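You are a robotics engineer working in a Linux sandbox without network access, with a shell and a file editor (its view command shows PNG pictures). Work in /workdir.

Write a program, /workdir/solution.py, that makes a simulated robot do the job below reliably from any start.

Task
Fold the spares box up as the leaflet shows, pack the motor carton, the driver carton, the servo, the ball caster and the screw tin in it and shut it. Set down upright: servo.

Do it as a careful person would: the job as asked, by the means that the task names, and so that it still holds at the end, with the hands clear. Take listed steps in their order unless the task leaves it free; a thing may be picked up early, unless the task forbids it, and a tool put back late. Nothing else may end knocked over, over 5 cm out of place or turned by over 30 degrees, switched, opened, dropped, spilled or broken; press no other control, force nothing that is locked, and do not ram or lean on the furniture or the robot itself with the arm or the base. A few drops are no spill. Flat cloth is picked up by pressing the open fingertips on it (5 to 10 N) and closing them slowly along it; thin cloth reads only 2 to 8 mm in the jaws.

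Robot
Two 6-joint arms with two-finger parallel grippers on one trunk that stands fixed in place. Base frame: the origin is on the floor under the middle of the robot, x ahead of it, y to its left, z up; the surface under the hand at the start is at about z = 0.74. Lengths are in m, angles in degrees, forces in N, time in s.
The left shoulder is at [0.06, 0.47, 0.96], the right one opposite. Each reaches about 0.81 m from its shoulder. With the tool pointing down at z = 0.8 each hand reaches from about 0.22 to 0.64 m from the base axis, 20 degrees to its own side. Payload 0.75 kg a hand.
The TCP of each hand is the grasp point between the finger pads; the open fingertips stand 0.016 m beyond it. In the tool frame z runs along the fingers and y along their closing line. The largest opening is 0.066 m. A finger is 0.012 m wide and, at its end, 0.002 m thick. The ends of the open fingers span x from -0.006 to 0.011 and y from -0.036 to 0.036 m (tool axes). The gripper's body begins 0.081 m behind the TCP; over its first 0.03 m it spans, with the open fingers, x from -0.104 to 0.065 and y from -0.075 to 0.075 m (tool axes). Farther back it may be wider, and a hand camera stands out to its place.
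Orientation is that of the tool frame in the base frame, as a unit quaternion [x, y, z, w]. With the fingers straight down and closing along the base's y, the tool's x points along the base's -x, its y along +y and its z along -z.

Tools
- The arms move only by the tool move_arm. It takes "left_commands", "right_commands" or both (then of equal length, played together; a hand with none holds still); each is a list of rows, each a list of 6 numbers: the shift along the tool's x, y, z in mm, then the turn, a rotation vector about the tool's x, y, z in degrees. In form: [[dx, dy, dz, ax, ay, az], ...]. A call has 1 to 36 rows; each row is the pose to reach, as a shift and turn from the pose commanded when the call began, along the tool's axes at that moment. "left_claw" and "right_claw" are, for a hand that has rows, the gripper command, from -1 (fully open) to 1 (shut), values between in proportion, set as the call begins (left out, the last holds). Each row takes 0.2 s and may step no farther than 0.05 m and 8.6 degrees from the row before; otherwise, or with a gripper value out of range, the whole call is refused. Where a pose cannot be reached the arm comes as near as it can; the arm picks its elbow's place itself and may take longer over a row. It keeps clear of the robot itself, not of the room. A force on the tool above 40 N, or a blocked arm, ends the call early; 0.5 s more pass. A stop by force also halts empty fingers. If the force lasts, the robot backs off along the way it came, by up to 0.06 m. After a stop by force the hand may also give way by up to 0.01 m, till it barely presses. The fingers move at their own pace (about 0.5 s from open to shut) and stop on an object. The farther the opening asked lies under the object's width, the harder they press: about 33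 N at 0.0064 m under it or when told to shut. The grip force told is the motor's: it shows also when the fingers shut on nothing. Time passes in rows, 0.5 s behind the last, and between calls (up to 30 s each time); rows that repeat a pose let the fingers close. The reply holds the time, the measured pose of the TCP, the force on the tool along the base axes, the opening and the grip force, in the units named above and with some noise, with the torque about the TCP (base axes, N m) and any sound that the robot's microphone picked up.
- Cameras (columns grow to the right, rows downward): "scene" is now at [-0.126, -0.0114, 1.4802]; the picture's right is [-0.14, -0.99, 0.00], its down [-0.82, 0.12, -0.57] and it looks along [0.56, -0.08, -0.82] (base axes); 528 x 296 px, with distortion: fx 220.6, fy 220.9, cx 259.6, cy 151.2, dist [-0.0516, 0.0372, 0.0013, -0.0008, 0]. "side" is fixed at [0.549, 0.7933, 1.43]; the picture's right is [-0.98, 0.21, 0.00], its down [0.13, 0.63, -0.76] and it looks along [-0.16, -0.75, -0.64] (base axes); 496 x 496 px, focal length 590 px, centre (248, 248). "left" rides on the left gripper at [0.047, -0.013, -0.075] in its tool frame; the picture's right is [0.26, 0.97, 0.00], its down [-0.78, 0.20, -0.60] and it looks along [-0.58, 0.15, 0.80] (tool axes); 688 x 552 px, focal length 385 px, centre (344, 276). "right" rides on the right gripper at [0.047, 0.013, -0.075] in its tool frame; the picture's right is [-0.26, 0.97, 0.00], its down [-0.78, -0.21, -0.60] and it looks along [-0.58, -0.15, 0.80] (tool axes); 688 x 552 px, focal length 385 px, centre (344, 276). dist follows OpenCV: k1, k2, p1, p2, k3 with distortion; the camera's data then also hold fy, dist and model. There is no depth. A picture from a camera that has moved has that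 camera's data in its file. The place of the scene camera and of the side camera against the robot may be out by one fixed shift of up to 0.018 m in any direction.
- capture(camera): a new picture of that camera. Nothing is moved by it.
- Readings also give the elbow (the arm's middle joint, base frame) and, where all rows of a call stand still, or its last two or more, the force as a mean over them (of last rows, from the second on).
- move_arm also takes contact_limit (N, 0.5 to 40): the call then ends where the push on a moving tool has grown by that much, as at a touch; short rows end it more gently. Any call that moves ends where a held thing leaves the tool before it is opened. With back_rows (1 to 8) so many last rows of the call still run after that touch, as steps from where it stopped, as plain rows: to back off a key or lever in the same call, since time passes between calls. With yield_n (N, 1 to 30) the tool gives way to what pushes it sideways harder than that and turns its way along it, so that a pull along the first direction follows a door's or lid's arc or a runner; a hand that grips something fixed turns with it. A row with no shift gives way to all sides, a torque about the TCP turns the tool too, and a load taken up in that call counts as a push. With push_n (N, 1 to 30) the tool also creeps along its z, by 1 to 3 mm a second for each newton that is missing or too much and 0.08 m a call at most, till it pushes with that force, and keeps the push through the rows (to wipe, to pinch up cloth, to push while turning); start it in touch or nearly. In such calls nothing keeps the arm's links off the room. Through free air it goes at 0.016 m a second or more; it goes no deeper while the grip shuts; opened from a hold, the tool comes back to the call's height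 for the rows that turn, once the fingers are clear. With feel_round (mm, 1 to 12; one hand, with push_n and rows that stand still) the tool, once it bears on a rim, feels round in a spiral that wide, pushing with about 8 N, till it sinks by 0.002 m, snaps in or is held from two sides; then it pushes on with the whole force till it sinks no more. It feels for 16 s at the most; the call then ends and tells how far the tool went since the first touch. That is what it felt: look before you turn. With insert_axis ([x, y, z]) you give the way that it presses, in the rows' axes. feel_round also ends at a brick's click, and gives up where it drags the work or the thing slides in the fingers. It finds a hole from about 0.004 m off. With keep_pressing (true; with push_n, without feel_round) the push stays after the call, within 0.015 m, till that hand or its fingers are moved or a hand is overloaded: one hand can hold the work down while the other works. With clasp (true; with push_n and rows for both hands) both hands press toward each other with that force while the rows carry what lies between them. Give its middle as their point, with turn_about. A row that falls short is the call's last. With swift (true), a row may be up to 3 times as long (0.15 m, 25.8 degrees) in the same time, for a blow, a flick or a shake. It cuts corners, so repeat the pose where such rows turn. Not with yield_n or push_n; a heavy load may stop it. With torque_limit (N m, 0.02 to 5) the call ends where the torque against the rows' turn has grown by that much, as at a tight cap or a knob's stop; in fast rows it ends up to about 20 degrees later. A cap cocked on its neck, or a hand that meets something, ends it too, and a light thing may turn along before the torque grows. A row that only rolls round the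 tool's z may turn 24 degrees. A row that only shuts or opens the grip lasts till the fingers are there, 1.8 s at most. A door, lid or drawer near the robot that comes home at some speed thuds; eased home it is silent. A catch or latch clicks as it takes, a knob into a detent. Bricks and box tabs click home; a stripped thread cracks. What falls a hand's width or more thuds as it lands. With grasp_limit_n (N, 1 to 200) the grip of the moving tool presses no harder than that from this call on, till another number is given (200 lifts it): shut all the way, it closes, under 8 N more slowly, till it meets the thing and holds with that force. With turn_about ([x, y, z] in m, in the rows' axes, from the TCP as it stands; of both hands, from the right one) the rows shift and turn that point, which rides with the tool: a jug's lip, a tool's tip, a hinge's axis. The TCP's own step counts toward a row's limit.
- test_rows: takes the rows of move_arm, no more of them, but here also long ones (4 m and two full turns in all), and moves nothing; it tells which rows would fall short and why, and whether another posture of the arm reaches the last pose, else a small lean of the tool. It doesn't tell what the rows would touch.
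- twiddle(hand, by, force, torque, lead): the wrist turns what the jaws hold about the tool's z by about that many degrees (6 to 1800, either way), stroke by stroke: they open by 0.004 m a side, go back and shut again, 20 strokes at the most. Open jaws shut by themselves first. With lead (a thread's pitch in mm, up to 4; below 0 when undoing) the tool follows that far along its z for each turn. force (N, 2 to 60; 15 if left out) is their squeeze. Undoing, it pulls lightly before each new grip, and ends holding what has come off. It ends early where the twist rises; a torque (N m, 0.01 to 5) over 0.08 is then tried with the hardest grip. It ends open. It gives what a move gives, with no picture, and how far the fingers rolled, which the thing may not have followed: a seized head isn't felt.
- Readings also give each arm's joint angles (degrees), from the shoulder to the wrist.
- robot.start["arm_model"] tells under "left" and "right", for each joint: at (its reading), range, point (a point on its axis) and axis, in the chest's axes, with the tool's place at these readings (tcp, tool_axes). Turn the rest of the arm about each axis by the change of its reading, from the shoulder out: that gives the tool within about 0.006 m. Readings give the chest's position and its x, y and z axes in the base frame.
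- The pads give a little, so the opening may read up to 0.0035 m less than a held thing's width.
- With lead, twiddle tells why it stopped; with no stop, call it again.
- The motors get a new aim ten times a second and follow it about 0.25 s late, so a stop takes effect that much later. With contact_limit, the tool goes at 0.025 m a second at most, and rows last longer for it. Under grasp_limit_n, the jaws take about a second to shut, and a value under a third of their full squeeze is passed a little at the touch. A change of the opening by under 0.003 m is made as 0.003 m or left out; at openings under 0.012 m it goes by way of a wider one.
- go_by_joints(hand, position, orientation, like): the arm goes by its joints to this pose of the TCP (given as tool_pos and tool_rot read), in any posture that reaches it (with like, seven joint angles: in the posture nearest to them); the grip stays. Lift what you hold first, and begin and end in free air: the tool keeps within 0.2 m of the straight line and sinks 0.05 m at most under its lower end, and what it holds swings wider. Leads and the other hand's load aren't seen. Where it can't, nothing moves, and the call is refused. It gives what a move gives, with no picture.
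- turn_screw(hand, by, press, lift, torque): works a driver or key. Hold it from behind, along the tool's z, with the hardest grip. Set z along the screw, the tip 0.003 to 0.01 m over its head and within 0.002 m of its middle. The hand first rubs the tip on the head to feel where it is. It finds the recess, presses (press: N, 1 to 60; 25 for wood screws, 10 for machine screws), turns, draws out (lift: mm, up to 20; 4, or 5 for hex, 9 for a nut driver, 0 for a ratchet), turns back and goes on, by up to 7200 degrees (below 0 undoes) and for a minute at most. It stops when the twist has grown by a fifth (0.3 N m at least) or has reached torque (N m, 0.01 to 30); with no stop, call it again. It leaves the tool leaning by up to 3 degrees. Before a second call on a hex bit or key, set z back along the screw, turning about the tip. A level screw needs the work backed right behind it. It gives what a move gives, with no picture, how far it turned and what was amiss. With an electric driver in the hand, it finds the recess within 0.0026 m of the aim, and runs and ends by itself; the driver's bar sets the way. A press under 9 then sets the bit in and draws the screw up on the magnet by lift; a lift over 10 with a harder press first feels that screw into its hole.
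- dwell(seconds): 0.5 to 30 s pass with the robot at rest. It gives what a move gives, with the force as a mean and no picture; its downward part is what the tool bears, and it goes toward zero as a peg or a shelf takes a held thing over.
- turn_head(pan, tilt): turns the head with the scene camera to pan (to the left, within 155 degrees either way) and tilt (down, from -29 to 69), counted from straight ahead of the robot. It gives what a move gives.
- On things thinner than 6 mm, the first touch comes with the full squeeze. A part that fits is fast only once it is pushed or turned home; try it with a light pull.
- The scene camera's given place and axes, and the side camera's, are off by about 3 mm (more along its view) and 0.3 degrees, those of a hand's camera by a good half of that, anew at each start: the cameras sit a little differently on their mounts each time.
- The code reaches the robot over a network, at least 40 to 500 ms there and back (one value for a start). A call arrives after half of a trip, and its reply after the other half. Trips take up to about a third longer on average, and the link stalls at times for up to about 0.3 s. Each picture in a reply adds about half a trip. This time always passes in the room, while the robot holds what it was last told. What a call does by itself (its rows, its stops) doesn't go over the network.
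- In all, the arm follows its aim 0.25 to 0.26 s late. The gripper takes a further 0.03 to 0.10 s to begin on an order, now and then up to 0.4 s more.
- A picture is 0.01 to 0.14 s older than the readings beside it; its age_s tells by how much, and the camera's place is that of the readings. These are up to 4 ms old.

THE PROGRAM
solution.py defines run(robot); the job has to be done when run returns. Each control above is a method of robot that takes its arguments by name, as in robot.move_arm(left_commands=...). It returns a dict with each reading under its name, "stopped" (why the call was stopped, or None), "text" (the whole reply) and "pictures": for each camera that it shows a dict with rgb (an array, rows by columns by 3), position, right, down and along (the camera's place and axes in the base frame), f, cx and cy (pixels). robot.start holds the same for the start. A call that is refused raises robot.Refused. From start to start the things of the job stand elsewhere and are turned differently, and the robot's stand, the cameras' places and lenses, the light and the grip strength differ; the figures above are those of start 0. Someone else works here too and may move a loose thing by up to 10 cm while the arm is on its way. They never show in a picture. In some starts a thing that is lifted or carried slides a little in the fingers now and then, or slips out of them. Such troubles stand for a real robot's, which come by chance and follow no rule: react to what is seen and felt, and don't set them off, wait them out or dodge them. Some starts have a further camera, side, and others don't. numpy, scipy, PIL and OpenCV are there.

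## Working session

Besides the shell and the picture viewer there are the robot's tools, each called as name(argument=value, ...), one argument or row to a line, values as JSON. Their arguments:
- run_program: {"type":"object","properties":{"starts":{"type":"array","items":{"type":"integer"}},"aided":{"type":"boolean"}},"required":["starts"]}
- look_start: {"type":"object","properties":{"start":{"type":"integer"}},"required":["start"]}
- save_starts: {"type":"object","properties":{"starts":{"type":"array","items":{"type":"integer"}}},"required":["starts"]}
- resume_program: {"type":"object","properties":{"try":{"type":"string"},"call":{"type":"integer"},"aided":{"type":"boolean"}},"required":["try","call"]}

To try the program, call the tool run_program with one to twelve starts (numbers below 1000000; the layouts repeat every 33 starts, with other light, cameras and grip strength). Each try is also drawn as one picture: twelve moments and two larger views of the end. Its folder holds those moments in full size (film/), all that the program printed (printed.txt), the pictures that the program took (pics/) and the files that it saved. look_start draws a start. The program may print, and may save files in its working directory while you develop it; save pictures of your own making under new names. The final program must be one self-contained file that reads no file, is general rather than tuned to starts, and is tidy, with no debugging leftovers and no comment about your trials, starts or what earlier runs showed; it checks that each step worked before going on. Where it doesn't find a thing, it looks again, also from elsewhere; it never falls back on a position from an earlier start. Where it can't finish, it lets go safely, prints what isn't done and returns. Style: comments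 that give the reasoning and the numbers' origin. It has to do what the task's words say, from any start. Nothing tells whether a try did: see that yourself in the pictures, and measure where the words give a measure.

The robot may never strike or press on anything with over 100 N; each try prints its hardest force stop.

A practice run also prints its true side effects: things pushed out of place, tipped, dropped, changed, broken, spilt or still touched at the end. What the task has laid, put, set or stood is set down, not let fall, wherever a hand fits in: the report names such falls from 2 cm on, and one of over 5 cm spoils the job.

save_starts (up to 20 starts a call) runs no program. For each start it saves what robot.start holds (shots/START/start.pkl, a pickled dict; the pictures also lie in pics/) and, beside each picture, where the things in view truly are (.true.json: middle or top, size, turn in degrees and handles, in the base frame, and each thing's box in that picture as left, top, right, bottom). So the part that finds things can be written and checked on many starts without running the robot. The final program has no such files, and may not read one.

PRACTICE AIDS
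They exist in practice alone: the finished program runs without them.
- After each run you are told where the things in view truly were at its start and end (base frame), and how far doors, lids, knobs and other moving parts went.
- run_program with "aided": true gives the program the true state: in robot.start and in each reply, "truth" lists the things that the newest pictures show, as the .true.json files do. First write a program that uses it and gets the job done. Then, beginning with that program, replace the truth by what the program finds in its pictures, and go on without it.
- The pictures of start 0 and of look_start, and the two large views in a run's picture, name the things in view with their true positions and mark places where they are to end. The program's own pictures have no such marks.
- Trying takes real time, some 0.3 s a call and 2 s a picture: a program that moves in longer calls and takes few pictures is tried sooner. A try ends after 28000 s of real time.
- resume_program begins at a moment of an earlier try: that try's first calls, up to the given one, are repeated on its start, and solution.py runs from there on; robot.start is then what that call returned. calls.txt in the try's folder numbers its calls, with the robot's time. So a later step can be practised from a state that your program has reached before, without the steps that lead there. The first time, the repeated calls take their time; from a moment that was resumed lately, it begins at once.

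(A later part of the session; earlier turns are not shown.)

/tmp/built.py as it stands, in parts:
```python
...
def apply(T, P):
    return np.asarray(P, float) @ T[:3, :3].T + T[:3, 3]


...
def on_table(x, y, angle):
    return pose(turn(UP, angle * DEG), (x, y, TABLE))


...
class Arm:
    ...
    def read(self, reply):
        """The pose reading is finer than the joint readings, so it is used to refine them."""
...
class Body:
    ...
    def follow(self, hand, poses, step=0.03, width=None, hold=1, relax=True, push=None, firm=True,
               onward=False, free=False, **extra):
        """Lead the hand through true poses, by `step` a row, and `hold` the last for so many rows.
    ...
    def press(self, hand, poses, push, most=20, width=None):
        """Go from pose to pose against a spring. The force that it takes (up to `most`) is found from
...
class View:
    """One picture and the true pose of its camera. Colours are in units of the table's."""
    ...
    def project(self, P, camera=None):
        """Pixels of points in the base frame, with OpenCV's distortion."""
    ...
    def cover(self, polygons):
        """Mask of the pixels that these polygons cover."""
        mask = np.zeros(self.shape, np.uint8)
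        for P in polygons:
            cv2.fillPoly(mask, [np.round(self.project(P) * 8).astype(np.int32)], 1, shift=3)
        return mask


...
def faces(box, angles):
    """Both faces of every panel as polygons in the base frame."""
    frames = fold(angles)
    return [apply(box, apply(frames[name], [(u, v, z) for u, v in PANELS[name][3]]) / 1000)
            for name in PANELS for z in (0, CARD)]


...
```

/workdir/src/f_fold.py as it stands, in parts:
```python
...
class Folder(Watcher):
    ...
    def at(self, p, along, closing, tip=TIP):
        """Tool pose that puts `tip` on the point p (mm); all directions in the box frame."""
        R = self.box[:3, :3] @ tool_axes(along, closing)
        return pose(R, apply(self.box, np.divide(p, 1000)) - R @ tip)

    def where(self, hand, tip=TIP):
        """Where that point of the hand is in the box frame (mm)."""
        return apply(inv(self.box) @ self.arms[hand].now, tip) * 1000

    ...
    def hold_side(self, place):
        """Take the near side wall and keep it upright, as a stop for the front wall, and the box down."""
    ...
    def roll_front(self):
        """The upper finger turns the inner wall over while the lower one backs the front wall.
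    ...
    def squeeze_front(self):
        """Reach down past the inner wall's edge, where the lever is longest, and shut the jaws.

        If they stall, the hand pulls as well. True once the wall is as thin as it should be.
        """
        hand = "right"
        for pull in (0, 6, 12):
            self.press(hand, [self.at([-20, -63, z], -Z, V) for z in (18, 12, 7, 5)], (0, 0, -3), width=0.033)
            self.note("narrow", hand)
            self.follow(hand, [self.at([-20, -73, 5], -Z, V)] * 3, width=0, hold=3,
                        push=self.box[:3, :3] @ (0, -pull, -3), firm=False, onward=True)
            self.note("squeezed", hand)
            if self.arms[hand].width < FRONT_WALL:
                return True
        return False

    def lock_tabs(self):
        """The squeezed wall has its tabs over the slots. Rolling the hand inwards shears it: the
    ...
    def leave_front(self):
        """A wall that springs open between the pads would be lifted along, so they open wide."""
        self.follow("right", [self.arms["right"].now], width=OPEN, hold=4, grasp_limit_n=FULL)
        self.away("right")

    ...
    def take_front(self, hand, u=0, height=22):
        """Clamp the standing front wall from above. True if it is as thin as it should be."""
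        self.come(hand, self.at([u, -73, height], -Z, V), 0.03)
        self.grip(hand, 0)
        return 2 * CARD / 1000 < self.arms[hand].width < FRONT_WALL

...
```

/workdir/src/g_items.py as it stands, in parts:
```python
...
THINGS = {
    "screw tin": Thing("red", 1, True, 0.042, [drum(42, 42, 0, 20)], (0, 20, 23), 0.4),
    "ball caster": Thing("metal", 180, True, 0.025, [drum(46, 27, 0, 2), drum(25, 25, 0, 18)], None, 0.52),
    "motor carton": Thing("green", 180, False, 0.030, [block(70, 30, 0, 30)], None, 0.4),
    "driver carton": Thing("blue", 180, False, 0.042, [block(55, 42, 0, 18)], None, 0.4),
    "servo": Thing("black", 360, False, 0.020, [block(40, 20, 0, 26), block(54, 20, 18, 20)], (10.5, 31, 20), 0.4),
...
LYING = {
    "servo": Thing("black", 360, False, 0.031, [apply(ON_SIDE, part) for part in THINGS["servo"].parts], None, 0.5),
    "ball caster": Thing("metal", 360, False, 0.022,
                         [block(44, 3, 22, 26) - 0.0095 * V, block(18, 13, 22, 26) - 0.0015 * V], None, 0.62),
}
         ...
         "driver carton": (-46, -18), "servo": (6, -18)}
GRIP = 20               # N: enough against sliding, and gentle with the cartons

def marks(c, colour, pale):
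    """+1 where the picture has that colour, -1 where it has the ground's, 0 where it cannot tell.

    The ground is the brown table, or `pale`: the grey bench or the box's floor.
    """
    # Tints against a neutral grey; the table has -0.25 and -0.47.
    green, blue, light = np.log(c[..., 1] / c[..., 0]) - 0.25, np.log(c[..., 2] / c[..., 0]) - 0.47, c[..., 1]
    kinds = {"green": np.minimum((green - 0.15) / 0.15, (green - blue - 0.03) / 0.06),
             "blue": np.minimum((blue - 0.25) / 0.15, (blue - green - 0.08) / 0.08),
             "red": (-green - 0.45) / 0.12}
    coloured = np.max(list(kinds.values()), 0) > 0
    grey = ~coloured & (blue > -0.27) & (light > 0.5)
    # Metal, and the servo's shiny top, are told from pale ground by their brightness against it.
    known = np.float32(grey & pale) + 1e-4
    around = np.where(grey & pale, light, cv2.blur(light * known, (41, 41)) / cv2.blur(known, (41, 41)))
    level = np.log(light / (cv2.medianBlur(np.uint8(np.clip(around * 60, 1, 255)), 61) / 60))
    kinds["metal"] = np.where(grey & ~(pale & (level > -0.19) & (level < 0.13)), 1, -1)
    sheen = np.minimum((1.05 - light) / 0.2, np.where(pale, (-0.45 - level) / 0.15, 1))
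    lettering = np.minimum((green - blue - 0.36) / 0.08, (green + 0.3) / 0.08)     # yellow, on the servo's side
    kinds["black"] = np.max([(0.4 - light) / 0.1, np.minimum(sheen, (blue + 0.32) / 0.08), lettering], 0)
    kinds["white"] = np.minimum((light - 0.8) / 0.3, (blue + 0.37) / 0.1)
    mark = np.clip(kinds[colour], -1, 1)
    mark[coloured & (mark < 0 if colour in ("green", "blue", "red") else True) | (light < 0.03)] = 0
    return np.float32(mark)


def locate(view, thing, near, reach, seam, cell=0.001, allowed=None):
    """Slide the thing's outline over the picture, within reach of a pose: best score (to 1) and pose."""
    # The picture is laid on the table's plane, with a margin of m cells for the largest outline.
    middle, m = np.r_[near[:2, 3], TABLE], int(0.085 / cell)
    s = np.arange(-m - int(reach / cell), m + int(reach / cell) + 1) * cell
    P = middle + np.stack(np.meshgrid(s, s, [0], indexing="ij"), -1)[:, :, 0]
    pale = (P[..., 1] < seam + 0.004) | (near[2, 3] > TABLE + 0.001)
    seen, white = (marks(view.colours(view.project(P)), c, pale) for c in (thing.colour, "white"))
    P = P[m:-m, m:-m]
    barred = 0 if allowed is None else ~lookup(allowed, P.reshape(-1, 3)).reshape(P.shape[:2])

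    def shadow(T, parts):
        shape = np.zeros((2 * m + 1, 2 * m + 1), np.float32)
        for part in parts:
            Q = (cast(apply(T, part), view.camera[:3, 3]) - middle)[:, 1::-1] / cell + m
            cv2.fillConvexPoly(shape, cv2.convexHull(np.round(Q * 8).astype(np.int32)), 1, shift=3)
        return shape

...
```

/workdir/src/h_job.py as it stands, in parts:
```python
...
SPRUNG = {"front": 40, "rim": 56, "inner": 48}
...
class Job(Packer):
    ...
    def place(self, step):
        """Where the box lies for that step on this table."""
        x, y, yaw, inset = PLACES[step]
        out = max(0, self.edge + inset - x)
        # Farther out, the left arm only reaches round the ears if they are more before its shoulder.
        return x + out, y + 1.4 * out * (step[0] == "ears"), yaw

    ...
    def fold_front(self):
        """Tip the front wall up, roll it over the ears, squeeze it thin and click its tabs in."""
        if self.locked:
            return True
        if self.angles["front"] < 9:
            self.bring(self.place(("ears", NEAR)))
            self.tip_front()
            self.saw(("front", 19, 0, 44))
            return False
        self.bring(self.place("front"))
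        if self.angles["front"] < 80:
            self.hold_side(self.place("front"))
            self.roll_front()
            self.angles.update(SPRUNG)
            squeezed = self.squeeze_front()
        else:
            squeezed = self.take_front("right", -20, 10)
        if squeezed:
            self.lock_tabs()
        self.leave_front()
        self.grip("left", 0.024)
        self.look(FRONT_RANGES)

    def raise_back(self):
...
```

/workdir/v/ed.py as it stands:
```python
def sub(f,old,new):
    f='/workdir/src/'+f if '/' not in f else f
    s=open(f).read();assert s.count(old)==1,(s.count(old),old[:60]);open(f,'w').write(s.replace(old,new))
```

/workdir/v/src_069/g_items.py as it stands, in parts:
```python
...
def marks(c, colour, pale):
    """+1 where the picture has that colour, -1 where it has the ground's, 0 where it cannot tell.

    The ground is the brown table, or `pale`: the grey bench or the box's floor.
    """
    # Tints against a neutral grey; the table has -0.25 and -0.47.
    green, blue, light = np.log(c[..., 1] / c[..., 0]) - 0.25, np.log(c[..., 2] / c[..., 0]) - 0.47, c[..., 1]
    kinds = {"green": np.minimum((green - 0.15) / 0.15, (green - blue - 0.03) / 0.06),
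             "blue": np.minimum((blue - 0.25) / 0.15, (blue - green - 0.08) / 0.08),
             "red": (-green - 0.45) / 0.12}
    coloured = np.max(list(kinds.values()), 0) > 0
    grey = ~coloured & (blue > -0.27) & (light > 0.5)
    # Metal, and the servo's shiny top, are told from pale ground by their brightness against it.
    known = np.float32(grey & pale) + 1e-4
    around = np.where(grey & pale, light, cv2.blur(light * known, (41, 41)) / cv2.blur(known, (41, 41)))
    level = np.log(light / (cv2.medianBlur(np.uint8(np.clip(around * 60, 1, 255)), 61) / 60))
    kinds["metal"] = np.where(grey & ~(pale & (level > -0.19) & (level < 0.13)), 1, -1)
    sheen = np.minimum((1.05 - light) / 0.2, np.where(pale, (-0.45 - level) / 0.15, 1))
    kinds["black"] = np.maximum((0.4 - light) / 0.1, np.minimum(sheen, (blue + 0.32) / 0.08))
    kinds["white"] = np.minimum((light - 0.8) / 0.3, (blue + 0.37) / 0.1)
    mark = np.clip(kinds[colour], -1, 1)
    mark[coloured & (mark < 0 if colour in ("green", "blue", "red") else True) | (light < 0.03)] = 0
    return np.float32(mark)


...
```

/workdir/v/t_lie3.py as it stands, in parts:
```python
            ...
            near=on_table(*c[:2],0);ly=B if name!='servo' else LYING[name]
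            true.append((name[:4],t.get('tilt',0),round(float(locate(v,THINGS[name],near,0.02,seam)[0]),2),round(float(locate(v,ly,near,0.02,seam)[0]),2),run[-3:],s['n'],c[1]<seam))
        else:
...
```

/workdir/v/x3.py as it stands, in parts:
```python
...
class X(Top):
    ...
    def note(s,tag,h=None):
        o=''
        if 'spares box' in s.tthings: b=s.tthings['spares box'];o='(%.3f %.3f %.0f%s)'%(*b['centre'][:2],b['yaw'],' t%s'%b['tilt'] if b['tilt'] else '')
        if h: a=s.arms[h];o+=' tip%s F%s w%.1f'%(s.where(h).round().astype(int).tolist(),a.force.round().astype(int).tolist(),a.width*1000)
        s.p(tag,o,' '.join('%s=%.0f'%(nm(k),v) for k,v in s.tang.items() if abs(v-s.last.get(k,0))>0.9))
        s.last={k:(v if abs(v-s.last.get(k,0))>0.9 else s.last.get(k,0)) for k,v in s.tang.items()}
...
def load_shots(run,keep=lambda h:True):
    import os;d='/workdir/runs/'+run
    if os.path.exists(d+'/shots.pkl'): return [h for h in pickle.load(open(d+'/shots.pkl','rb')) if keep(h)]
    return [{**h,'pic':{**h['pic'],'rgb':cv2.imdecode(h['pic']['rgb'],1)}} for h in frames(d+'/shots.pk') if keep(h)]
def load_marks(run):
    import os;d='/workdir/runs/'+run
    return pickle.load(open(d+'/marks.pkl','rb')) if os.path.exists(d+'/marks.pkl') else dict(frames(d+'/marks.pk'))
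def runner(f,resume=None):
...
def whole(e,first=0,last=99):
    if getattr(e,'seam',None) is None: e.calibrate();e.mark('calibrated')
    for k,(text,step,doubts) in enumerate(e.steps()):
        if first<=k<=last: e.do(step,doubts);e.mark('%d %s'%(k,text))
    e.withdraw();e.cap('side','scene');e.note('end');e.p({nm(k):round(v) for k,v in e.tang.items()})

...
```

```bash
cd /workdir/v; cat > e.py <<'EOF'
from ed import sub
sub('g_items.py','''    lettering = np.minimum((green - blue - 0.36) / 0.08, (green + 0.3) / 0.08)     # yellow, on the servo's side
    kinds["black"] = np.max([(0.4 - light) / 0.1, np.minimum(sheen, (blue + 0.32) / 0.08), lettering], 0)
''','''    kinds["black"] = np.maximum((0.4 - light) / 0.1, np.minimum(sheen, (blue + 0.32) / 0.08))
''')
sub('g_items.py','''    P = P[m:-m, m:-m]
''','''    if thing is LYING["servo"]:     # one of its sides bears lettering, 4 mm high
        seen = cv2.morphologyEx(seen, cv2.MORPH_CLOSE, np.ones((1 + 2 * int(GAP / cell),) * 2))
    P = P[m:-m, m:-m]
''')
sub('g_items.py','''GRIP = 20 ''','''GAP = 0.003
GRIP = 20 ''')
EOF
python e.py; cat > t_lie4.py <<'EOF'
from x3 import *
import x3,glob,os,sys
G=locate.__globals__
rows=[]
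for d in sorted(glob.glob('/workdir/runs/070_*'))+sorted(glob.glob('/workdir/runs/071_*')):
    run=os.path.basename(d)
    ns=set(int(l.split()[0]) for l in open(d+'/log.txt') if 'inspect servo' in l)
    ns=sorted(ns)[:9]
    for s in load_shots(run,lambda h:h['cam']=='right' and h['n'] in ns):
        if 'servo' not in s['things']: continue
        v=View(s['pic'],s['camera']);v.rgb[cv2.dilate(v.cover(faces(s['box'],s['angles'])),np.ones((3,3)))>0]=0.01
        t=s['things']['servo'];c=apply(s['gauge'],t['centre'])
        # where the camera was aimed
        C=s['camera'];ray=C[:3,:3]@np.array([0,0,1.]) 
        T=C@inv(np.eye(4))
        px=v.project(c[None])[0]
        arm_t=None
        inview=abs(px[0]-344)<130 and 60<px[1]<400
        if not inview: continue
        near=on_table(*c[:2],0);o='%s:%d t%s up %.2f'%(run[4:],s['n'],t.get('tilt'),locate(v,THINGS['servo'],near,0.02,-0.21)[0])
        for g in (0,0.002,0.003,0.004,0.005):
            G['GAP']=g;sc,T=locate(v,LYING['servo'],near,0.02,-0.21);o+=' | %.2f %s'%(sc,((T[:2,3]-c[:2])*1000).round().astype(int)) if t.get('tilt') else ' | %.2f'%sc
        print(o,flush=True)
EOF
time python t_lie4.py
```

```text
start0:109 t0 up 0.79 | 0.58 | 0.59 | 0.59 | 0.59 | 0.59
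start0:117 t0 up 0.78 | 0.57 | 0.58 | 0.58 | 0.58 | 0.58
start0:133 t0 up 0.81 | 0.47 | 0.48 | 0.49 | 0.50 | 0.51
start0:150 t90 up 0.26 | 0.61 [-1  0] | 0.67 [-1  0] | 0.83 [-1  0] | 0.84 [-1  0] | 0.84 [-1  0]
start0:154 t90 up 0.26 | 0.62 [-1  0] | 0.69 [-1  0] | 0.83 [-1  0] | 0.85 [-1  1] | 0.85 [-1  0]
start0:171 t0 up 0.73 | 0.45 | 0.46 | 0.48 | 0.49 | 0.50
start2:108 t0 up 0.87 | 0.46 | 0.47 | 0.48 | 0.48 | 0.49
start2:116 t0 up 0.89 | 0.46 | 0.47 | 0.47 | 0.48 | 0.49
start2:133 t90 up 0.11 | 0.58 [-1 -1] | 0.65 [-1 -1] | 0.78 [-1 -1] | 0.91 [-1 -1] | 0.91 [-1 -1]
start2:137 t90 up 0.19 | 0.61 [-1 -1] | 0.67 [-1 -1] | 0.79 [-1 -1] | 0.91 [-1 -1] | 0.91 [-1 -1]
start2:154 t0 up 0.91 | 0.47 | 0.48 | 0.48 | 0.49 | 0.50
start3:106 t0 up 0.46 | 0.33 | 0.37 | 0.38 | 0.39 | 0.40
start3:114 t0 up 0.46 | 0.33 | 0.37 | 0.38 | 0.38 | 0.40
start3:132 t90 up 0.28 | 0.50 [-1 -2] | 0.54 [-1 -2] | 0.60 [-1 -2] | 0.62 [-1 -2] | 0.62 [-6 -2]
start3:135 t90 up 0.27 | 0.50 [-1 -3] | 0.56 [-1 -2] | 0.61 [-1 -2] | 0.62 [-1 -2] | 0.63 [-5 -2]
start3:141 t90 up 0.25 | 0.44 [1 2] | 0.44 [1 2] | 0.46 [1 2] | 0.47 [1 2] | 0.48 [ 1 -3]
start4:109 t0 up 0.85 | 0.54 | 0.56 | 0.58 | 0.59 | 0.59
start4:117 t0 up 0.85 | 0.54 | 0.57 | 0.57 | 0.58 | 0.59
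start4:134 t0 up 0.89 | 0.47 | 0.47 | 0.47 | 0.48 | 0.49
start4:152 t90 up 0.26 | 0.55 [2 1] | 0.63 [2 1] | 0.71 [2 1] | 0.75 [2 1] | 0.74 [2 0]
start4:156 t90 up 0.19 | 0.49 [2 2] | 0.56 [2 2] | 0.63 [2 2] | 0.66 [2 1] | 0.65 [2 0]
start4:173 t0 up 0.85 | 0.44 | 0.48 | 0.50 | 0.51 | 0.54
start6:107 t0 up 0.91 | 0.63 | 0.64 | 0.64 | 0.63 | 0.64
start6:115 t0 up 0.91 | 0.62 | 0.62 | 0.63 | 0.62 | 0.62
start6:132 t90 up 0.50 | 0.90 [1 0] | 0.89 [1 0] | 0.88 [1 0] | 0.88 [1 0] | 0.88 [1 0]
start6:136 t90 up 0.46 | 0.89 [1 0] | 0.88 [1 0] | 0.88 [1 0] | 0.87 [1 0] | 0.87 [1 0]
start6:153 t0 up 0.91 | 0.58 | 0.58 | 0.59 | 0.59 | 0.59
start7:113 t0 up 0.84 | 0.49 | 0.49 | 0.49 | 0.49 | 0.49
start7:121 t0 up 0.88 | 0.50 | 0.50 | 0.51 | 0.51 | 0.52
start7:138 t90 up 0.15 | 0.55 [-2 -1] | 0.54 [-4  3] | 0.66 [-4  3] | 0.77 [-4  3] | 0.76 [-4  3]
start7:142 t90 up 0.14 | 0.55 [-2 -1] | 0.53 [-2 -1] | 0.63 [-3 -1] | 0.75 [-2 -1] | 0.74 [-2 -1]
start157:107 t0 up 0.76 | 0.50 | 0.55 | 0.57 | 0.58 | 0.59
start157:590 t0 up 0.78 | 0.52 | 0.57 | 0.59 | 0.60 | 0.61
start157:608 t0 up 0.91 | 0.55 | 0.56 | 0.57 | 0.57 | 0.57
start157:627 t0 up 0.91 | 0.56 | 0.56 | 0.56 | 0.56 | 0.57
start157:762 t0 up 0.90 | 0.55 | 0.56 | 0.56 | 0.56 | 0.56
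start158:108 t0 up 0.87 | 0.64 | 0.66 | 0.66 | 0.67 | 0.67
start158:608 t0 up 0.86 | 0.62 | 0.65 | 0.64 | 0.65 | 0.65
start158:624 t0 up 0.80 | 0.46 | 0.48 | 0.48 | 0.49 | 0.50
start158:697 t90 up 0.28 | 0.61 [0 1] | 0.68 [0 1] | 0.84 [0 1] | 0.84 [0 1] | 0.84 [0 1]
start158:816 t90 up 0.26 | 0.62 [0 1] | 0.71 [0 1] | 0.84 [0 1] | 0.84 [0 1] | 0.84 [0 1]
start158:840 t0 up 0.78 | 0.53 | 0.57 | 0.58 | 0.58 | 0.59
start159:109 t0 up 0.82 | 0.53 | 0.54 | 0.54 | 0.55 | 0.55
start159:587 t0 up 0.83 | 0.52 | 0.54 | 0.54 | 0.54 | 0.55
start159:659 t90 up 0.21 | 0.57 [2 1] | 0.61 [1 1] | 0.82 [1 1] | 0.86 [1 1] | 0.86 [1 1]
start159:779 t90 up 0.17 | 0.58 [2 1] | 0.61 [1 1] | 0.79 [1 1] | 0.88 [1 1] | 0.88 [1 1]
start159:802 t90 up 0.19 | 0.58 [2 0] | 0.61 [3 0] | 0.70 [2 0] | 0.87 [2 0] | 0.87 [2 0]
start159:806 t90 up 0.19 | 0.58 [2 0] | 0.60 [2 0] | 0.70 [2 0] | 0.87 [2 0] | 0.87 [2 0]
start159:828 t0 up 0.88 | 0.48 | 0.48 | 0.48 | 0.49 | 0.50
start159:832 t0 up 0.88 | 0.47 | 0.47 | 0.47 | 0.48 | 0.49
start160:108 t0 up 0.87 | 0.61 | 0.61 | 0.60 | 0.59 | 0.57
start160:565 t0 up 0.88 | 0.60 | 0.60 | 0.59 | 0.57 | 0.56
start160:581 t0 up 0.86 | 0.47 | 0.47 | 0.47 | 0.47 | 0.48
start160:621 t90 up 0.15 | 0.26 [-9 -9] | 0.30 [-9 -9] | 0.32 [-9 -9] | 0.35 [-9 -9] | 0.39 [-9 -9]
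start160:677 t90 up 0.08 | 0.22 [-14 -16] | 0.26 [-14 -16] | 0.28 [-14 -16] | 0.32 [-11 -10] | 0.36 [-11 -10]
start160:703 t90 up 0.08 | 0.22 [-16 -17] | 0.25 [-12 -10] | 0.27 [-10 -10] | 0.30 [-10 -10] | 0.35 [-11 -10]
start160:751 t90 up 0.11 | 0.23 [-15 -16] | 0.26 [-15 -16] | 0.29 [-14 -10] | 0.32 [-12 -10] | 0.36 [-11 -10]
start160:755 t90 up 0.09 | 0.22 [-14 -16] | 0.25 [-13 -15] | 0.28 [-14 -16] | 0.30 [-14 -16] | 0.34 [-11 -10]
start160:778 t0 up 0.77 | 0.42 | 0.45 | 0.47 | 0.47 | 0.47
start162:107 t0 up 0.89 | 0.67 | 0.66 | 0.66 | 0.67 | 0.67
start162:569 t0 up 0.89 | 0.68 | 0.68 | 0.68 | 0.68 | 0.68
start162:585 t0 up 0.87 | 0.46 | 0.47 | 0.47 | 0.48 | 0.49
start162:604 t0 up 0.88 | 0.48 | 0.48 | 0.49 | 0.49 | 0.51
start162:768 t0 up 0.87 | 0.48 | 0.48 | 0.49 | 0.49 | 0.50
start163:100 t0 up 0.62 | 0.55 | 0.54 | 0.53 | 0.52 | 0.52
start165:848 t0 up 0.87 | 0.60 | 0.62 | 0.62 | 0.62 | 0.63
start166:108 t0 up 0.63 | 0.45 | 0.51 | 0.54 | 0.56 | 0.56
start166:561 t0 up 0.62 | 0.46 | 0.51 | 0.54 | 0.55 | 0.56
start166:603 t90 up -0.14 | 0.16 [-3 -1] | 0.17 [-3 -1] | 0.17 [-3 -1] | 0.18 [-3 -1] | 0.18 [-3 -1]
start166:724 t90 up -0.06 | 0.28 [-3 -1] | 0.32 [-3 -1] | 0.34 [-3 -1] | 0.36 [-3 -1] | 0.37 [-3 -1]
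start166:748 t0 up 0.59 | 0.44 | 0.48 | 0.50 | 0.51 | 0.52
real	1m19.740s
user	1m19.136s
sys	0m0.700s
```

```bash
cd /workdir/v; grep -h "match servo\|inspect servo" ../runs/071_start160/log.txt ../runs/071_start166/log.txt ../runs/070_start3/log.txt | cut -c1-60; python - <<'EOF'
import re
s=open('t_lie4.py').read()
s=s.replace("    ns=sorted(ns)[:9]","    ns=sorted(ns)[:9]\n    if not os.path.exists(d+'/marks.pk'): seam={'3':-0.14}.get(run[-1],-0.21)\n    else: seam=list(load_marks(run).values())[0]['seam']\n    if run[-3:] not in ('160','166','163','rt3'): continue\n    print(run,seam)").replace("-0.21)[0]","seam)[0]").replace("0.02,-0.21)","0.02,seam)")
open('t_lie4.py','w').write(s)
EOF
python t_lie4.py
```

```text
108 inspect servo 0.87 (0.441 0.067 1) 
565 inspect servo 0.87 (0.358 0.002 0) flap=61 back=35 lid=3
581 inspect servo 0.87 (0.358 0.002 0) 
621   match servo 0.34 lying 0.78 (0.358 0.002 0) 
621 inspect servo 0.78 LYING (0.358 0.002 0) 
677   match servo 0.36 lying 0.80 (0.358 0.002 0) 
677 inspect servo 0.80 LYING (0.358 0.002 0) 
703   match servo 0.36 lying 0.80 (0.358 0.002 0) 
703 inspect servo 0.80 LYING (0.358 0.002 0) 
751   match servo 0.36 lying 0.79 (0.358 0.002 0) 
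751 inspect servo 0.79 LYING (0.358 0.002 0) 
755   match servo 0.36 lying 0.79 (0.358 0.002 0) 
755 inspect servo 0.79 LYING (0.358 0.002 0) 
778 inspect servo 0.80 (0.358 0.002 0) 
795   match servo 0.57 lying 0.37 (0.358 0.002 0) 
108 inspect servo 0.75 (0.421 0.020 -11) 
561 inspect servo 0.77 (0.360 0.005 1) inner=100 back=35 lid
603   match servo 0.38 lying 0.83 (0.360 0.005 1) 
603 inspect servo 0.83 LYING (0.360 0.005 1) 
724   match servo 0.37 lying 0.86 (0.360 0.005 1) 
724 inspect servo 0.86 LYING (0.360 0.005 1) 
748 inspect servo 0.76 (0.360 0.005 1) 
767   match servo 0.63 lying 0.43 (0.360 0.005 1) 
106   match servo 0.46 lying 0.33 (0.398 0.080 22) 
106 inspect servo 0.46 (0.398 0.080 22) 
114   match servo 0.46 lying 0.33 (0.398 0.080 22) 
114 inspect servo 0.46 (0.398 0.080 22) 
132   match servo 0.25 lying 0.48 (0.398 0.080 22) 
132 inspect servo 0.25 (0.398 0.080 22) 
135   match servo 0.26 lying 0.49 (0.398 0.080 22) 
135 inspect servo 0.26 (0.398 0.080 22) 
138   match servo 0.23 lying 0.17 (0.398 0.080 22) 
138 inspect servo 0.23 (0.398 0.080 22) 
141   match servo 0.27 lying 0.27 (0.398 0.080 22) 
141 inspect servo 0.27 (0.398 0.080 22) 
147   match servo 0.23 lying 0.16 (0.398 0.080 22) 
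147 inspect servo 0.23 (0.398 0.080 22) 
150   match servo 0.33 lying 0.23 (0.398 0.080 22) 
150 inspect servo 0.33 (0.398 0.080 22) 
153   match servo 0.18 lying 0.10 (0.398 0.080 22) 
153 inspect servo 0.18 (0.398 0.080 22) 
159   match servo 0.24 lying 0.17 (0.398 0.080 22) 
159 inspect servo 0.24 (0.398 0.080 22) 
162   match servo 0.22 lying 0.20 (0.398 0.080 22) 
162 inspect servo 0.22 (0.398 0.080 22) 
165   match servo 0.32 lying 0.29 (0.398 0.080 22) 
165 inspect servo 0.32 (0.398 0.080 22) 
174   match servo 0.33 lying 0.24 (0.398 0.080 22) 
174 inspect servo 0.33 (0.398 0.080 22) 
177   match servo 0.28 lying 0.19 (0.398 0.080 22) 
177 inspect servo 0.28 (0.398 0.080 22) 
180   match servo 0.27 lying 0.18 (0.398 0.080 22) 
180 inspect servo 0.27 (0.398 0.080 22) 
070_start3 -0.14
start3:106 t0 up 0.46 | 0.33 | 0.37 | 0.38 | 0.39 | 0.40
start3:114 t0 up 0.46 | 0.33 | 0.37 | 0.38 | 0.38 | 0.40
start3:132 t90 up 0.28 | 0.50 [-1 -2] | 0.54 [-1 -2] | 0.60 [-1 -2] | 0.62 [-1 -2] | 0.62 [-6 -2]
start3:135 t90 up 0.27 | 0.50 [-1 -3] | 0.56 [-1 -2] | 0.61 [-1 -2] | 0.62 [-1 -2] | 0.63 [-5 -2]
start3:141 t90 up 0.25 | 0.44 [1 2] | 0.44 [1 2] | 0.46 [1 2] | 0.47 [1 2] | 0.48 [ 1 -3]
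071_start160 -0.2739999999999998
start160:108 t0 up 0.87 | 0.61 | 0.60 | 0.59 | 0.58 | 0.57
start160:565 t0 up 0.87 | 0.61 | 0.60 | 0.58 | 0.56 | 0.56
start160:581 t0 up 0.87 | 0.49 | 0.48 | 0.48 | 0.47 | 0.48
start160:621 t90 up 0.26 | 0.57 [-2  0] | 0.57 [-3  0] | 0.67 [-3  0] | 0.78 [-3  0] | 0.75 [-4 -4]
start160:677 t90 up 0.20 | 0.57 [-3  0] | 0.57 [-3  0] | 0.69 [-3  0] | 0.78 [-3  0] | 0.75 [-3 -1]
start160:703 t90 up 0.22 | 0.58 [-3  0] | 0.59 [-3  0] | 0.71 [-3  0] | 0.80 [-3  0] | 0.76 [-3  0]
start160:751 t90 up 0.23 | 0.57 [-3  0] | 0.58 [-3  0] | 0.69 [-3  0] | 0.78 [-3  0] | 0.75 [-3  0]
start160:755 t90 up 0.23 | 0.57 [-3  0] | 0.58 [-3  0] | 0.69 [-3  0] | 0.78 [-3  0] | 0.75 [-3  0]
start160:778 t0 up 0.78 | 0.43 | 0.46 | 0.47 | 0.47 | 0.48
071_start163 -0.12599999999999967
start163:100 t0 up 0.64 | 0.48 | 0.51 | 0.54 | 0.57 | 0.58
071_start166 -0.32599999999999985
start166:108 t0 up 0.71 | 0.48 | 0.52 | 0.55 | 0.56 | 0.57
start166:561 t0 up 0.72 | 0.49 | 0.54 | 0.55 | 0.57 | 0.58
start166:603 t90 up 0.38 | 0.86 [-2  1] | 0.87 [-2  1] | 0.87 [-2  1] | 0.88 [-2  1] | 0.88 [-2  1]
start166:724 t90 up 0.37 | 0.86 [-2  1] | 0.88 [-2  1] | 0.88 [-2  1] | 0.88 [-2  1] | 0.88 [-2  1]
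start166:748 t0 up 0.70 | 0.46 | 0.50 | 0.52 | 0.52 | 0.53
```

```bash
cd /workdir/v; cat > e.py <<'EOF'
from ed import sub
sub('g_items.py','''GAP = 0.003
''','')
sub('g_items.py','''    if thing is LYING["servo"]:     # one of its sides bears lettering, 4 mm high
        seen = cv2.morphologyEx(seen, cv2.MORPH_CLOSE, np.ones((1 + 2 * int(GAP / cell),) * 2))''','''    if thing is LYING["servo"]:     # one of its sides bears yellow lettering, up to 8 mm high
        seen = cv2.morphologyEx(seen, cv2.MORPH_CLOSE, np.ones((1 + 2 * int(0.004 / cell),) * 2))''')
EOF
python e.py; cd ..; awk '/half/{f=1} f{print} /MARK 4|UPSET/{c++; if(c>1) exit}' runs/071_start163/log.txt | cut -c1-170 | head -70
```

```text
524 half (0.386 0.082 1) tip[-17, -109, 71] F[4, 3, -1] w44.3 front=75 nS=89 nFE=88 fFE=85
525   press [-1.  0. -0.] [1. 2. 1.] (0.386 0.082 1) tip[-19, -92, 71] F[-8, -11, 6] w44.3 front=86 fS=76 fFE=88
526   press [-1.  1. -1.] [1. 1. 2.] (0.386 0.082 1) tip[-19, -80, 68] F[-8, -14, 7] w44.3 front=91 rim=11 nFE=90 inner=9 fFE=92
527   press [-1.  0. -2.] [1. 1. 2.] (0.386 0.082 1) tip[-19, -69, 63] F[-5, -11, 7] w44.3 rim=24 nFE=94 inner=13 fFE=94
528   press [-0.  2. -3.] [1. 0. 3.] (0.386 0.082 1) tip[-19, -63, 58] F[-7, -14, 8] w44.6 rim=35 nFE=97 fS=77 fFE=97
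529   press [-1.  2. -4.] [1. 1. 2.] (0.386 0.082 1) tip[-19, -60, 53] F[-6, -12, 7] w44.6 rim=51 fS=79 fFE=102
530   press [-1.  2. -5.] [1. 1. 2.] (0.386 0.082 1) tip[-19, -58, 48] F[-8, -15, 7] w44.6 rim=64 fS=83 fFE=104
531   press [-1.  2. -5.] [1. 1. 1.] (0.386 0.082 1) tip[-19, -57, 42] F[-8, -16, 6] w44.6 rim=75 fS=86
532   press [-1.  1. -5.] [1. 1. 2.] (0.386 0.082 1) tip[-19, -58, 38] F[-8, -15, 6] w45.0 rim=82 nFE=91 fS=89 fFE=103
533   press [-1.  0. -5.] [-0.  2.  1.] (0.385 0.082 1) tip[-20, -60, 37] F[-5, -10, 6] w34.7 front=89 rim=92 nFE=90 inner=12 fS=90 fFE=97
534   press [-1.  1. -7.] [-0.  1.  3.] (0.385 0.082 1) tip[-20, -61, 33] F[5, 7, 10] w34.4 nS=90 rim=97 inner=16 fFE=94
535   press [-1.  1. -7.] [-2.  1. -0.] (0.385 0.082 1) tip[-22, -64, 22] F[6, 7, 11] w34.1 rim=98 inner=37 fS=92 fFE=92
536   press [-1. -0. -5.] [-3.  2. -3.] (0.385 0.082 1) tip[-23, -63, 21] F[-10, -15, 5] w34.1 inner=40
537   press [-1. -1. -4.] [-5.  3. -2.] (0.385 0.082 1) tip[-25, -63, 25] F[-12, -19, 5] w34.1 rim=97 inner=39 fFE=90
538   press [-0. -1. -3.] [-1.  3.  2.] (0.386 0.082 1) tip[-21, -60, 20] F[4, 7, 10] w34.4 front=88 inner=41 fS=90
539 # stopped in row 1 (right hand): the held thing left the tool; the commanded pose is now the measured one
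540   press [ 0. -1. -4.] [-2.  0.  0.] (0.386 0.081 0) tip[-22, -63, 12] F[-7, -9, 1] w33.2 inner=51 fFE=90
541   press [ 1. -0. -6.] [0. 3. 6.] (0.386 0.082 1) tip[-20, -60, 13] F[-12, -17, 3] w33.2 inner=49
542   press [ 1. -0. -9.] [1. 3. 8.] (0.387 0.083 1) tip[-19, -60, 13] F[-10, -13, 6] w33.5 
542 narrow (0.387 0.083 1) tip[-19, -60, 13] F[-10, -13, 6] w33.5 
543 squeezed (0.386 0.082 1) tip[-19, -71, 14] F[9, 14, -7] w12.4 front=89 rim=71 inner=102 fS=88
544   press [ 1.  1. -7.] [ 2.  2. 10.] (0.386 0.082 1) tip[-18, -61, 28] F[-15, -26, 2] w33.2 
545   press [ 1.  1. -9.] [-0.  2.  4.] (0.387 0.082 1) tip[-20, -61, 16] F[4, 7, 5] w33.2 
546   press [  1.   1. -10.] [2. 2. 5.] (0.388 0.083 1) tip[-18, -61, 12] F[-14, -22, 6] w31.3 front=87 nS=89 rim=67 inner=82
547   press [  1.   1. -10.] [-1.  1.  1.] (0.387 0.082 1) tip[-21, -62, 6] F[-4, -5, 4] w34.4 rim=68 inner=76
547 narrow (0.387 0.082 1) tip[-21, -62, 6] F[-4, -5, 4] w34.4 
548 # stopped in row 5 (right hand): the force on the tool passed its limit at 40 N (the readings are from after the stop); the commanded pose is now the measured one
548 stop L (0.385 0.073 -1 t1) tip[-91, 22, 17] F[2, -9, 1] w1.9 front=89 rim=37 inner=122
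548 stop R (0.385 0.073 -1 t1) tip[-25, -74, 8] F[12, 34, -7] w20.5 
548 UPSET stopped in row 5 (right hand): the force on the tool passed its limit at 40 N (the readings are from after the stop); the commanded pose is now the measured one
554 things screw[264,226,10] ball [302,337,11] motor[92,306,15] drive[252,386,9] servo[-43,330,15]
555 UPSET the box does not look as it should (0.353 -0.460 3 t43) front=39 nS=78 rim=46 nFE=83 inner=66 fS=78 fFE=82
```

```bash
cd /workdir; for d in runs/062_* runs/063_* runs/069_* runs/071_*; do echo "$(basename $d) $(grep -h ' narrow \| squeezed ' $d/log.txt | head -4 | sed -e 's/^[0-9]* //' -e 's/([^)]*)//' -e 's/narrow */N/' -e 's/squeezed */S/' -e 's/tip//' -e 's/, /,/g' -e 's/side[^ ]* //g' -e 's/ear[^ ]* //g'| tr '\n' '|' | cut -c1-210)"; done
```

```text
062_start123 N[-18,-60,13] F[-15,-22,7] w33.2 |S[-16,-70,16] F[13,22,-5] w8.4 nS=88 fS=88 rim=71 inner=110|
062_start124 N[-22,-63,5] F[6,14,-7] w34.0 |S[-21,-72,4] F[10,21,0] w8.3 front=90 rim=70 inner=110 fS=88|
062_start125 N[-21,-64,3] F[-13,-18,5] w34.8 |S[-22,-72,3] F[14,28,-6] w8.3 nS=88 front=90 rim=70 inner=110 fS=88|
062_start126 N[-21,-64,1] F[15,27,-1] w33.3 |S[-24,-74,2] F[14,26,-2] w8.1 nS=88 front=90 rim=71 inner=109 fS=88|
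062_start127 N[-19,-62,8] F[-2,-2,3] w32.5 |S[-18,-70,11] F[13,22,-8] w14.6 rim=74 inner=98|N[-19,-63,6] F[-7,-12,4] w32.0 |S[-18,-76,7] F[12,28,-3] w8.3 front=90 rim=70 inner=110|
062_start128 N[-23,-65,9] F[18,30,-10] w33.5 |S[-16,-73,13] F[16,25,-9] w8.3 fS=88 front=90 rim=70 inner=110|
062_start129 N[-20,-63,5] F[-8,-10,5] w31.8 |S[-20,-73,4] F[15,23,-7] w8.2 inner=109 rim=72 fS=88 front=90|
062_start130 N[-21,-60,12] F[-3,0,5] w34.0 |S[-21,-69,11] F[13,26,-2] w15.7 fS=88 nS=88 inner=94 rim=76|N[-22,-63,4] F[-6,-9,4] w32.9 |S[-21,-75,7] F[11,31,-8] w8.4 front=90 inner=110 rim=71|
062_start131 
062_start151 N[-21,-64,4] F[14,26,-5] w32.3 |S[-20,-74,3] F[16,25,0] w8.2 nS=88 front=90 rim=71 inner=109 fS=88|
062_start152 N[-18,-61,11] F[-8,-9,4] w33.7 |S[-17,-73,11] F[11,15,-8] w8.3 nS=88 front=90 inner=109 rim=72|N[-21,-62,4] F[-14,-19,4] w34.0 |S[-21,-71,2] F[15,26,-1] w8.1 front=90 inner=109 rim=71|
062_start153 
063_start132 N[-19,-62,11] F[-13,-16,2] w32.5 |S[-18,-69,12] F[13,20,-9] w17.7 nS=89 inner=82 fS=89 rim=83|N[-23,-62,1] F[-9,-13,4] w33.0 |S[-24,-73,7] F[11,30,-10] w22.1 front=89 inner=116 rim=41|
063_start133 N[-18,-61,11] F[-11,-22,7] w33.4 |S[-17,-72,13] F[10,17,-8] w8.5 nS=88 front=90 rim=72 fS=88 inner=108|
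063_start134 N[-19,-61,12] F[-6,-4,2] w33.8 |S[-19,-69,12] F[13,23,-8] w19.7 front=88 rim=85 inner=79|N[-18,-61,7] F[-4,-10,6] w33.3 |S[-19,-77,9] F[12,29,-2] w8.3 back=2 front=90 rim=70 inner=110|
063_start135 N[-22,-63,3] F[14,26,-7] w34.7 |S[-21,-72,3] F[13,23,0] w8.1 nS=88 front=90 fS=88 rim=71 inner=109|
063_start136 N[-20,-62,5] F[-11,-20,5] w33.3 |S[-17,-69,15] F[14,24,-2] w16.8 rim=82 inner=84 fS=89|N[-23,-62,6] F[-13,-16,4] w33.0 |S[-21,-76,8] F[12,30,-9] w8.3 front=90 rim=71 inner=109|
063_start137 N[-20,-62,9] F[5,8,3] w33.0 |S[-17,-70,10] F[16,24,-2] w13.4 rim=72 fS=88 inner=100|N[-20,-61,6] F[-6,-8,4] w32.9 |S[-19,-76,8] F[14,30,-9] w8.3 back=1 rim=72|
063_start138 N[-20,-63,3] F[-6,-8,6] w32.6 |S[-18,-73,10] F[13,20,-9] w8.4 nS=92 front=90 back=2 rim=70 inner=110|
063_start139 N[-21,-63,4] F[2,8,1] w34.2 |S[-21,-71,4] F[16,27,-3] w8.3 nS=89 front=90 fS=88 rim=70 inner=110|
063_start140 N[-21,-65,3] F[-14,-19,4] w33.3 |S[-21,-72,2] F[15,23,-6] w8.1 nS=88 fS=88 front=90 rim=71 inner=110|
063_start164 
063_start185 N[-20,-62,3] F[-12,-17,5] w32.0 |S[-20,-73,2] F[15,23,-5] w8.2 nS=88 front=90 rim=71 inner=109 fS=88|
063_start186 N[-20,-64,3] F[-10,-12,5] w32.5 |S[-21,-73,1] F[16,24,-7] w8.0 inner=109 rim=71 front=90 nS=88 fS=88|
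069_start141 N[-20,-61,8] F[-13,-21,3] w33.1 |S[-17,-71,14] F[11,20,-8] w8.4 back=1 nS=90 fS=88 front=90 rim=71 inner=109|
069_start142 N[-21,-63,4] F[17,27,-8] w34.1 |S[-22,-72,3] F[14,23,-1] w8.4 fS=88 nS=88 front=90 rim=71 inner=109|
069_start143 N[-20,-62,6] F[-8,-9,0] w31.9 |S[-20,-71,5] F[15,27,-3] w8.1 inner=110 fS=88 front=90 rim=70|
069_start144 N[-21,-63,4] F[-4,-2,1] w31.6 |S[-21,-72,3] F[16,26,-5] w8.1 nS=88 fS=88 front=90 rim=71 inner=109|
069_start145 N[-20,-62,5] F[15,25,-7] w34.8 |S[-19,-72,4] F[15,24,0] w8.1 nS=88 front=90 rim=72 fS=88 inner=108|
069_start146 N[-21,-63,2] F[4,6,4] w33.0 |S[-21,-73,2] F[15,24,-5] w8.3 nS=89 fS=88 rim=70 inner=110|
069_start147 N[-20,-64,3] F[-6,-6,4] w34.8 |S[-21,-72,2] F[16,27,-6] w8.2 nS=88 front=90 rim=70 inner=110 fS=88|
069_start148 N[-21,-63,3] F[-11,-12,5] w32.4 |S[-22,-73,3] F[14,24,-5] w8.4 nS=88 fS=88 front=90 rim=72 inner=109|
069_start149 N[-22,-63,2] F[-13,-17,4] w31.9 |S[-21,-74,1] F[14,24,-7] w8.1 nS=88 front=90 rim=70 inner=110 fS=88|
069_start150 N[-20,-63,2] F[-8,-9,5] w34.1 |S[-24,-73,2] F[14,26,-2] w8.2 inner=110 front=90 rim=70|
069_start154 N[-21,-66,2] F[4,8,6] w32.5 |S[-22,-72,3] F[16,27,0] w8.3 nS=88 fS=88 front=90 rim=70 inner=110|
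069_start197 N[-23,-63,7] F[-8,-6,-4] w32.6 |S[-20,-73,5] F[7,13,0] w8.1 inner=109 nS=88 rim=71 fS=88 front=90|
071_start155 N[-21,-64,2] F[-4,-4,4] w34.5 |S[-23,-71,2] F[15,29,-1] w8.1 inner=110 front=90 rim=70 fS=88|
071_start156 N[-21,-59,8] F[-10,-13,-4] w33.0 |S[-20,-70,5] F[15,25,0] w8.2 front=90 rim=71 inner=109|
071_start157 N[-21,-64,2] F[2,6,4] w31.8 |S[-21,-73,2] F[15,26,-8] w8.1 nS=88 rim=71 inner=109 fS=88|
071_start158 N[-17,-61,10] F[-2,-5,5] w33.0 |S[-17,-69,12] F[15,22,-8] w18.0 nS=89 nFE=90 front=88 rim=83 inner=82 fS=89 fFE=90|N[-21,-63,5] F[-13,-24,4] w32.3 |S[-19,-76,8] F[11,29,-7] w8.5 back=1 front=90 rim=71 inner=109
071_start159 N[-21,-63,4] F[-10,-12,6] w34.2 |S[-22,-72,4] F[16,27,-6] w8.3 nS=88 inner=110 fS=88 front=90 rim=71|
071_start160 N[-21,-62,4] F[-13,-19,4] w34.0 |S[-21,-73,2] F[13,20,0] w8.2 nS=89 front=90 rim=70 inner=110 fS=88|
071_start161 N[-21,-62,4] F[16,26,-5] w33.3 |S[-20,-73,4] F[14,24,0] w8.3 nS=88 front=90 rim=72 inner=108 fS=88|
071_start162 N[-19,-63,7] F[-1,3,5] w32.5 |S[-18,-72,9] F[15,21,-9] w8.3 front=90 inner=109 rim=71 fS=88|
071_start163 N[-19,-60,13] F[-10,-13,6] w33.5 |S[-19,-71,14] F[9,14,-7] w12.4 front=89 rim=71 inner=102 fS=88|N[-21,-62,6] F[-4,-5,4] w34.4 |
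071_start165 N[-21,-63,4] F[-8,-8,-2] w34.0 |S[-20,-73,3] F[14,23,0] w8.2 nS=88 rim=71 inner=109 fS=88|
071_start166 N[-21,-63,4] F[12,20,-6] w34.0 |S[-21,-72,3] F[14,26,0] w8.0 nS=88 inner=109 fS=88 rim=72|
071_start167 N[-20,-65,2] F[-13,-19,4] w33.9 |S[-23,-72,2] F[16,28,-8] w8.1 nS=88 front=90 inner=109 rim=71 fS=88|
```

```bash
cd /workdir/v; cat > e.py <<'EOF'
from ed import sub
sub('f_fold.py','''            self.press(hand, [self.at([-20, -63, z], -Z, V) for z in (18, 12, 7, 5)], (0, 0, -3), width=0.033)
            self.note("narrow", hand)
            self.follow(hand, [self.at([-20, -73, 5], -Z, V)] * 3, width=0, hold=3,
                        push=self.box[:3, :3] @ (0, -pull, -3), firm=False, onward=True)
''','''            push = self.press(hand, [self.at([-20, -63, z], -Z, V) for z in (18, 12, 7, 5)], (0, 0, -3), width=0.033)
            # The outer pad may stick on the front wall; then the push has to grow till it slides.
            for _ in range(4):
                if self.where(hand)[2] > 6:
                    push = self.press(hand, [self.at([-20, -63, 2], -Z, V)], push)
            self.note("narrow", hand)
            self.follow(hand, [self.at([-20, -73, 5], -Z, V)] * 3, width=0, hold=3,
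                        push=self.box[:3, :3] @ (0, -pull, np.clip(push[2], -10, -5)), firm=False, onward=True)
''')
sub('h_job.py','''        if self.angles["front"] < 80:
            self.hold_side(self.place("front"))
            self.roll_front()
            self.angles.update(SPRUNG)
            squeezed = self.squeeze_front()
        else:
            squeezed = self.take_front("right", -20, 10)
        if squeezed:
            self.lock_tabs()
        self.leave_front()
''','''        try:
            if self.angles["front"] < 80:
                self.hold_side(self.place("front"))
                self.roll_front()
                self.angles.update(SPRUNG)
                squeezed = self.squeeze_front()
            else:
                squeezed = self.take_front("right", -20, 10)
            if squeezed:
                self.lock_tabs()
        finally:
            self.leave_front()
''')
EOF
python e.py; python lint.py | tail -5; cd ..; cat > solution.py <<'EOF'
import sys; sys.path.insert(0,'/workdir/v')
from x3 import *
run=runner(lambda e: whole(e,0,4))
EOF
```

```text
unused name in route
unused G in route
unused on_edge in righting
unused most in stow
never read set()
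```

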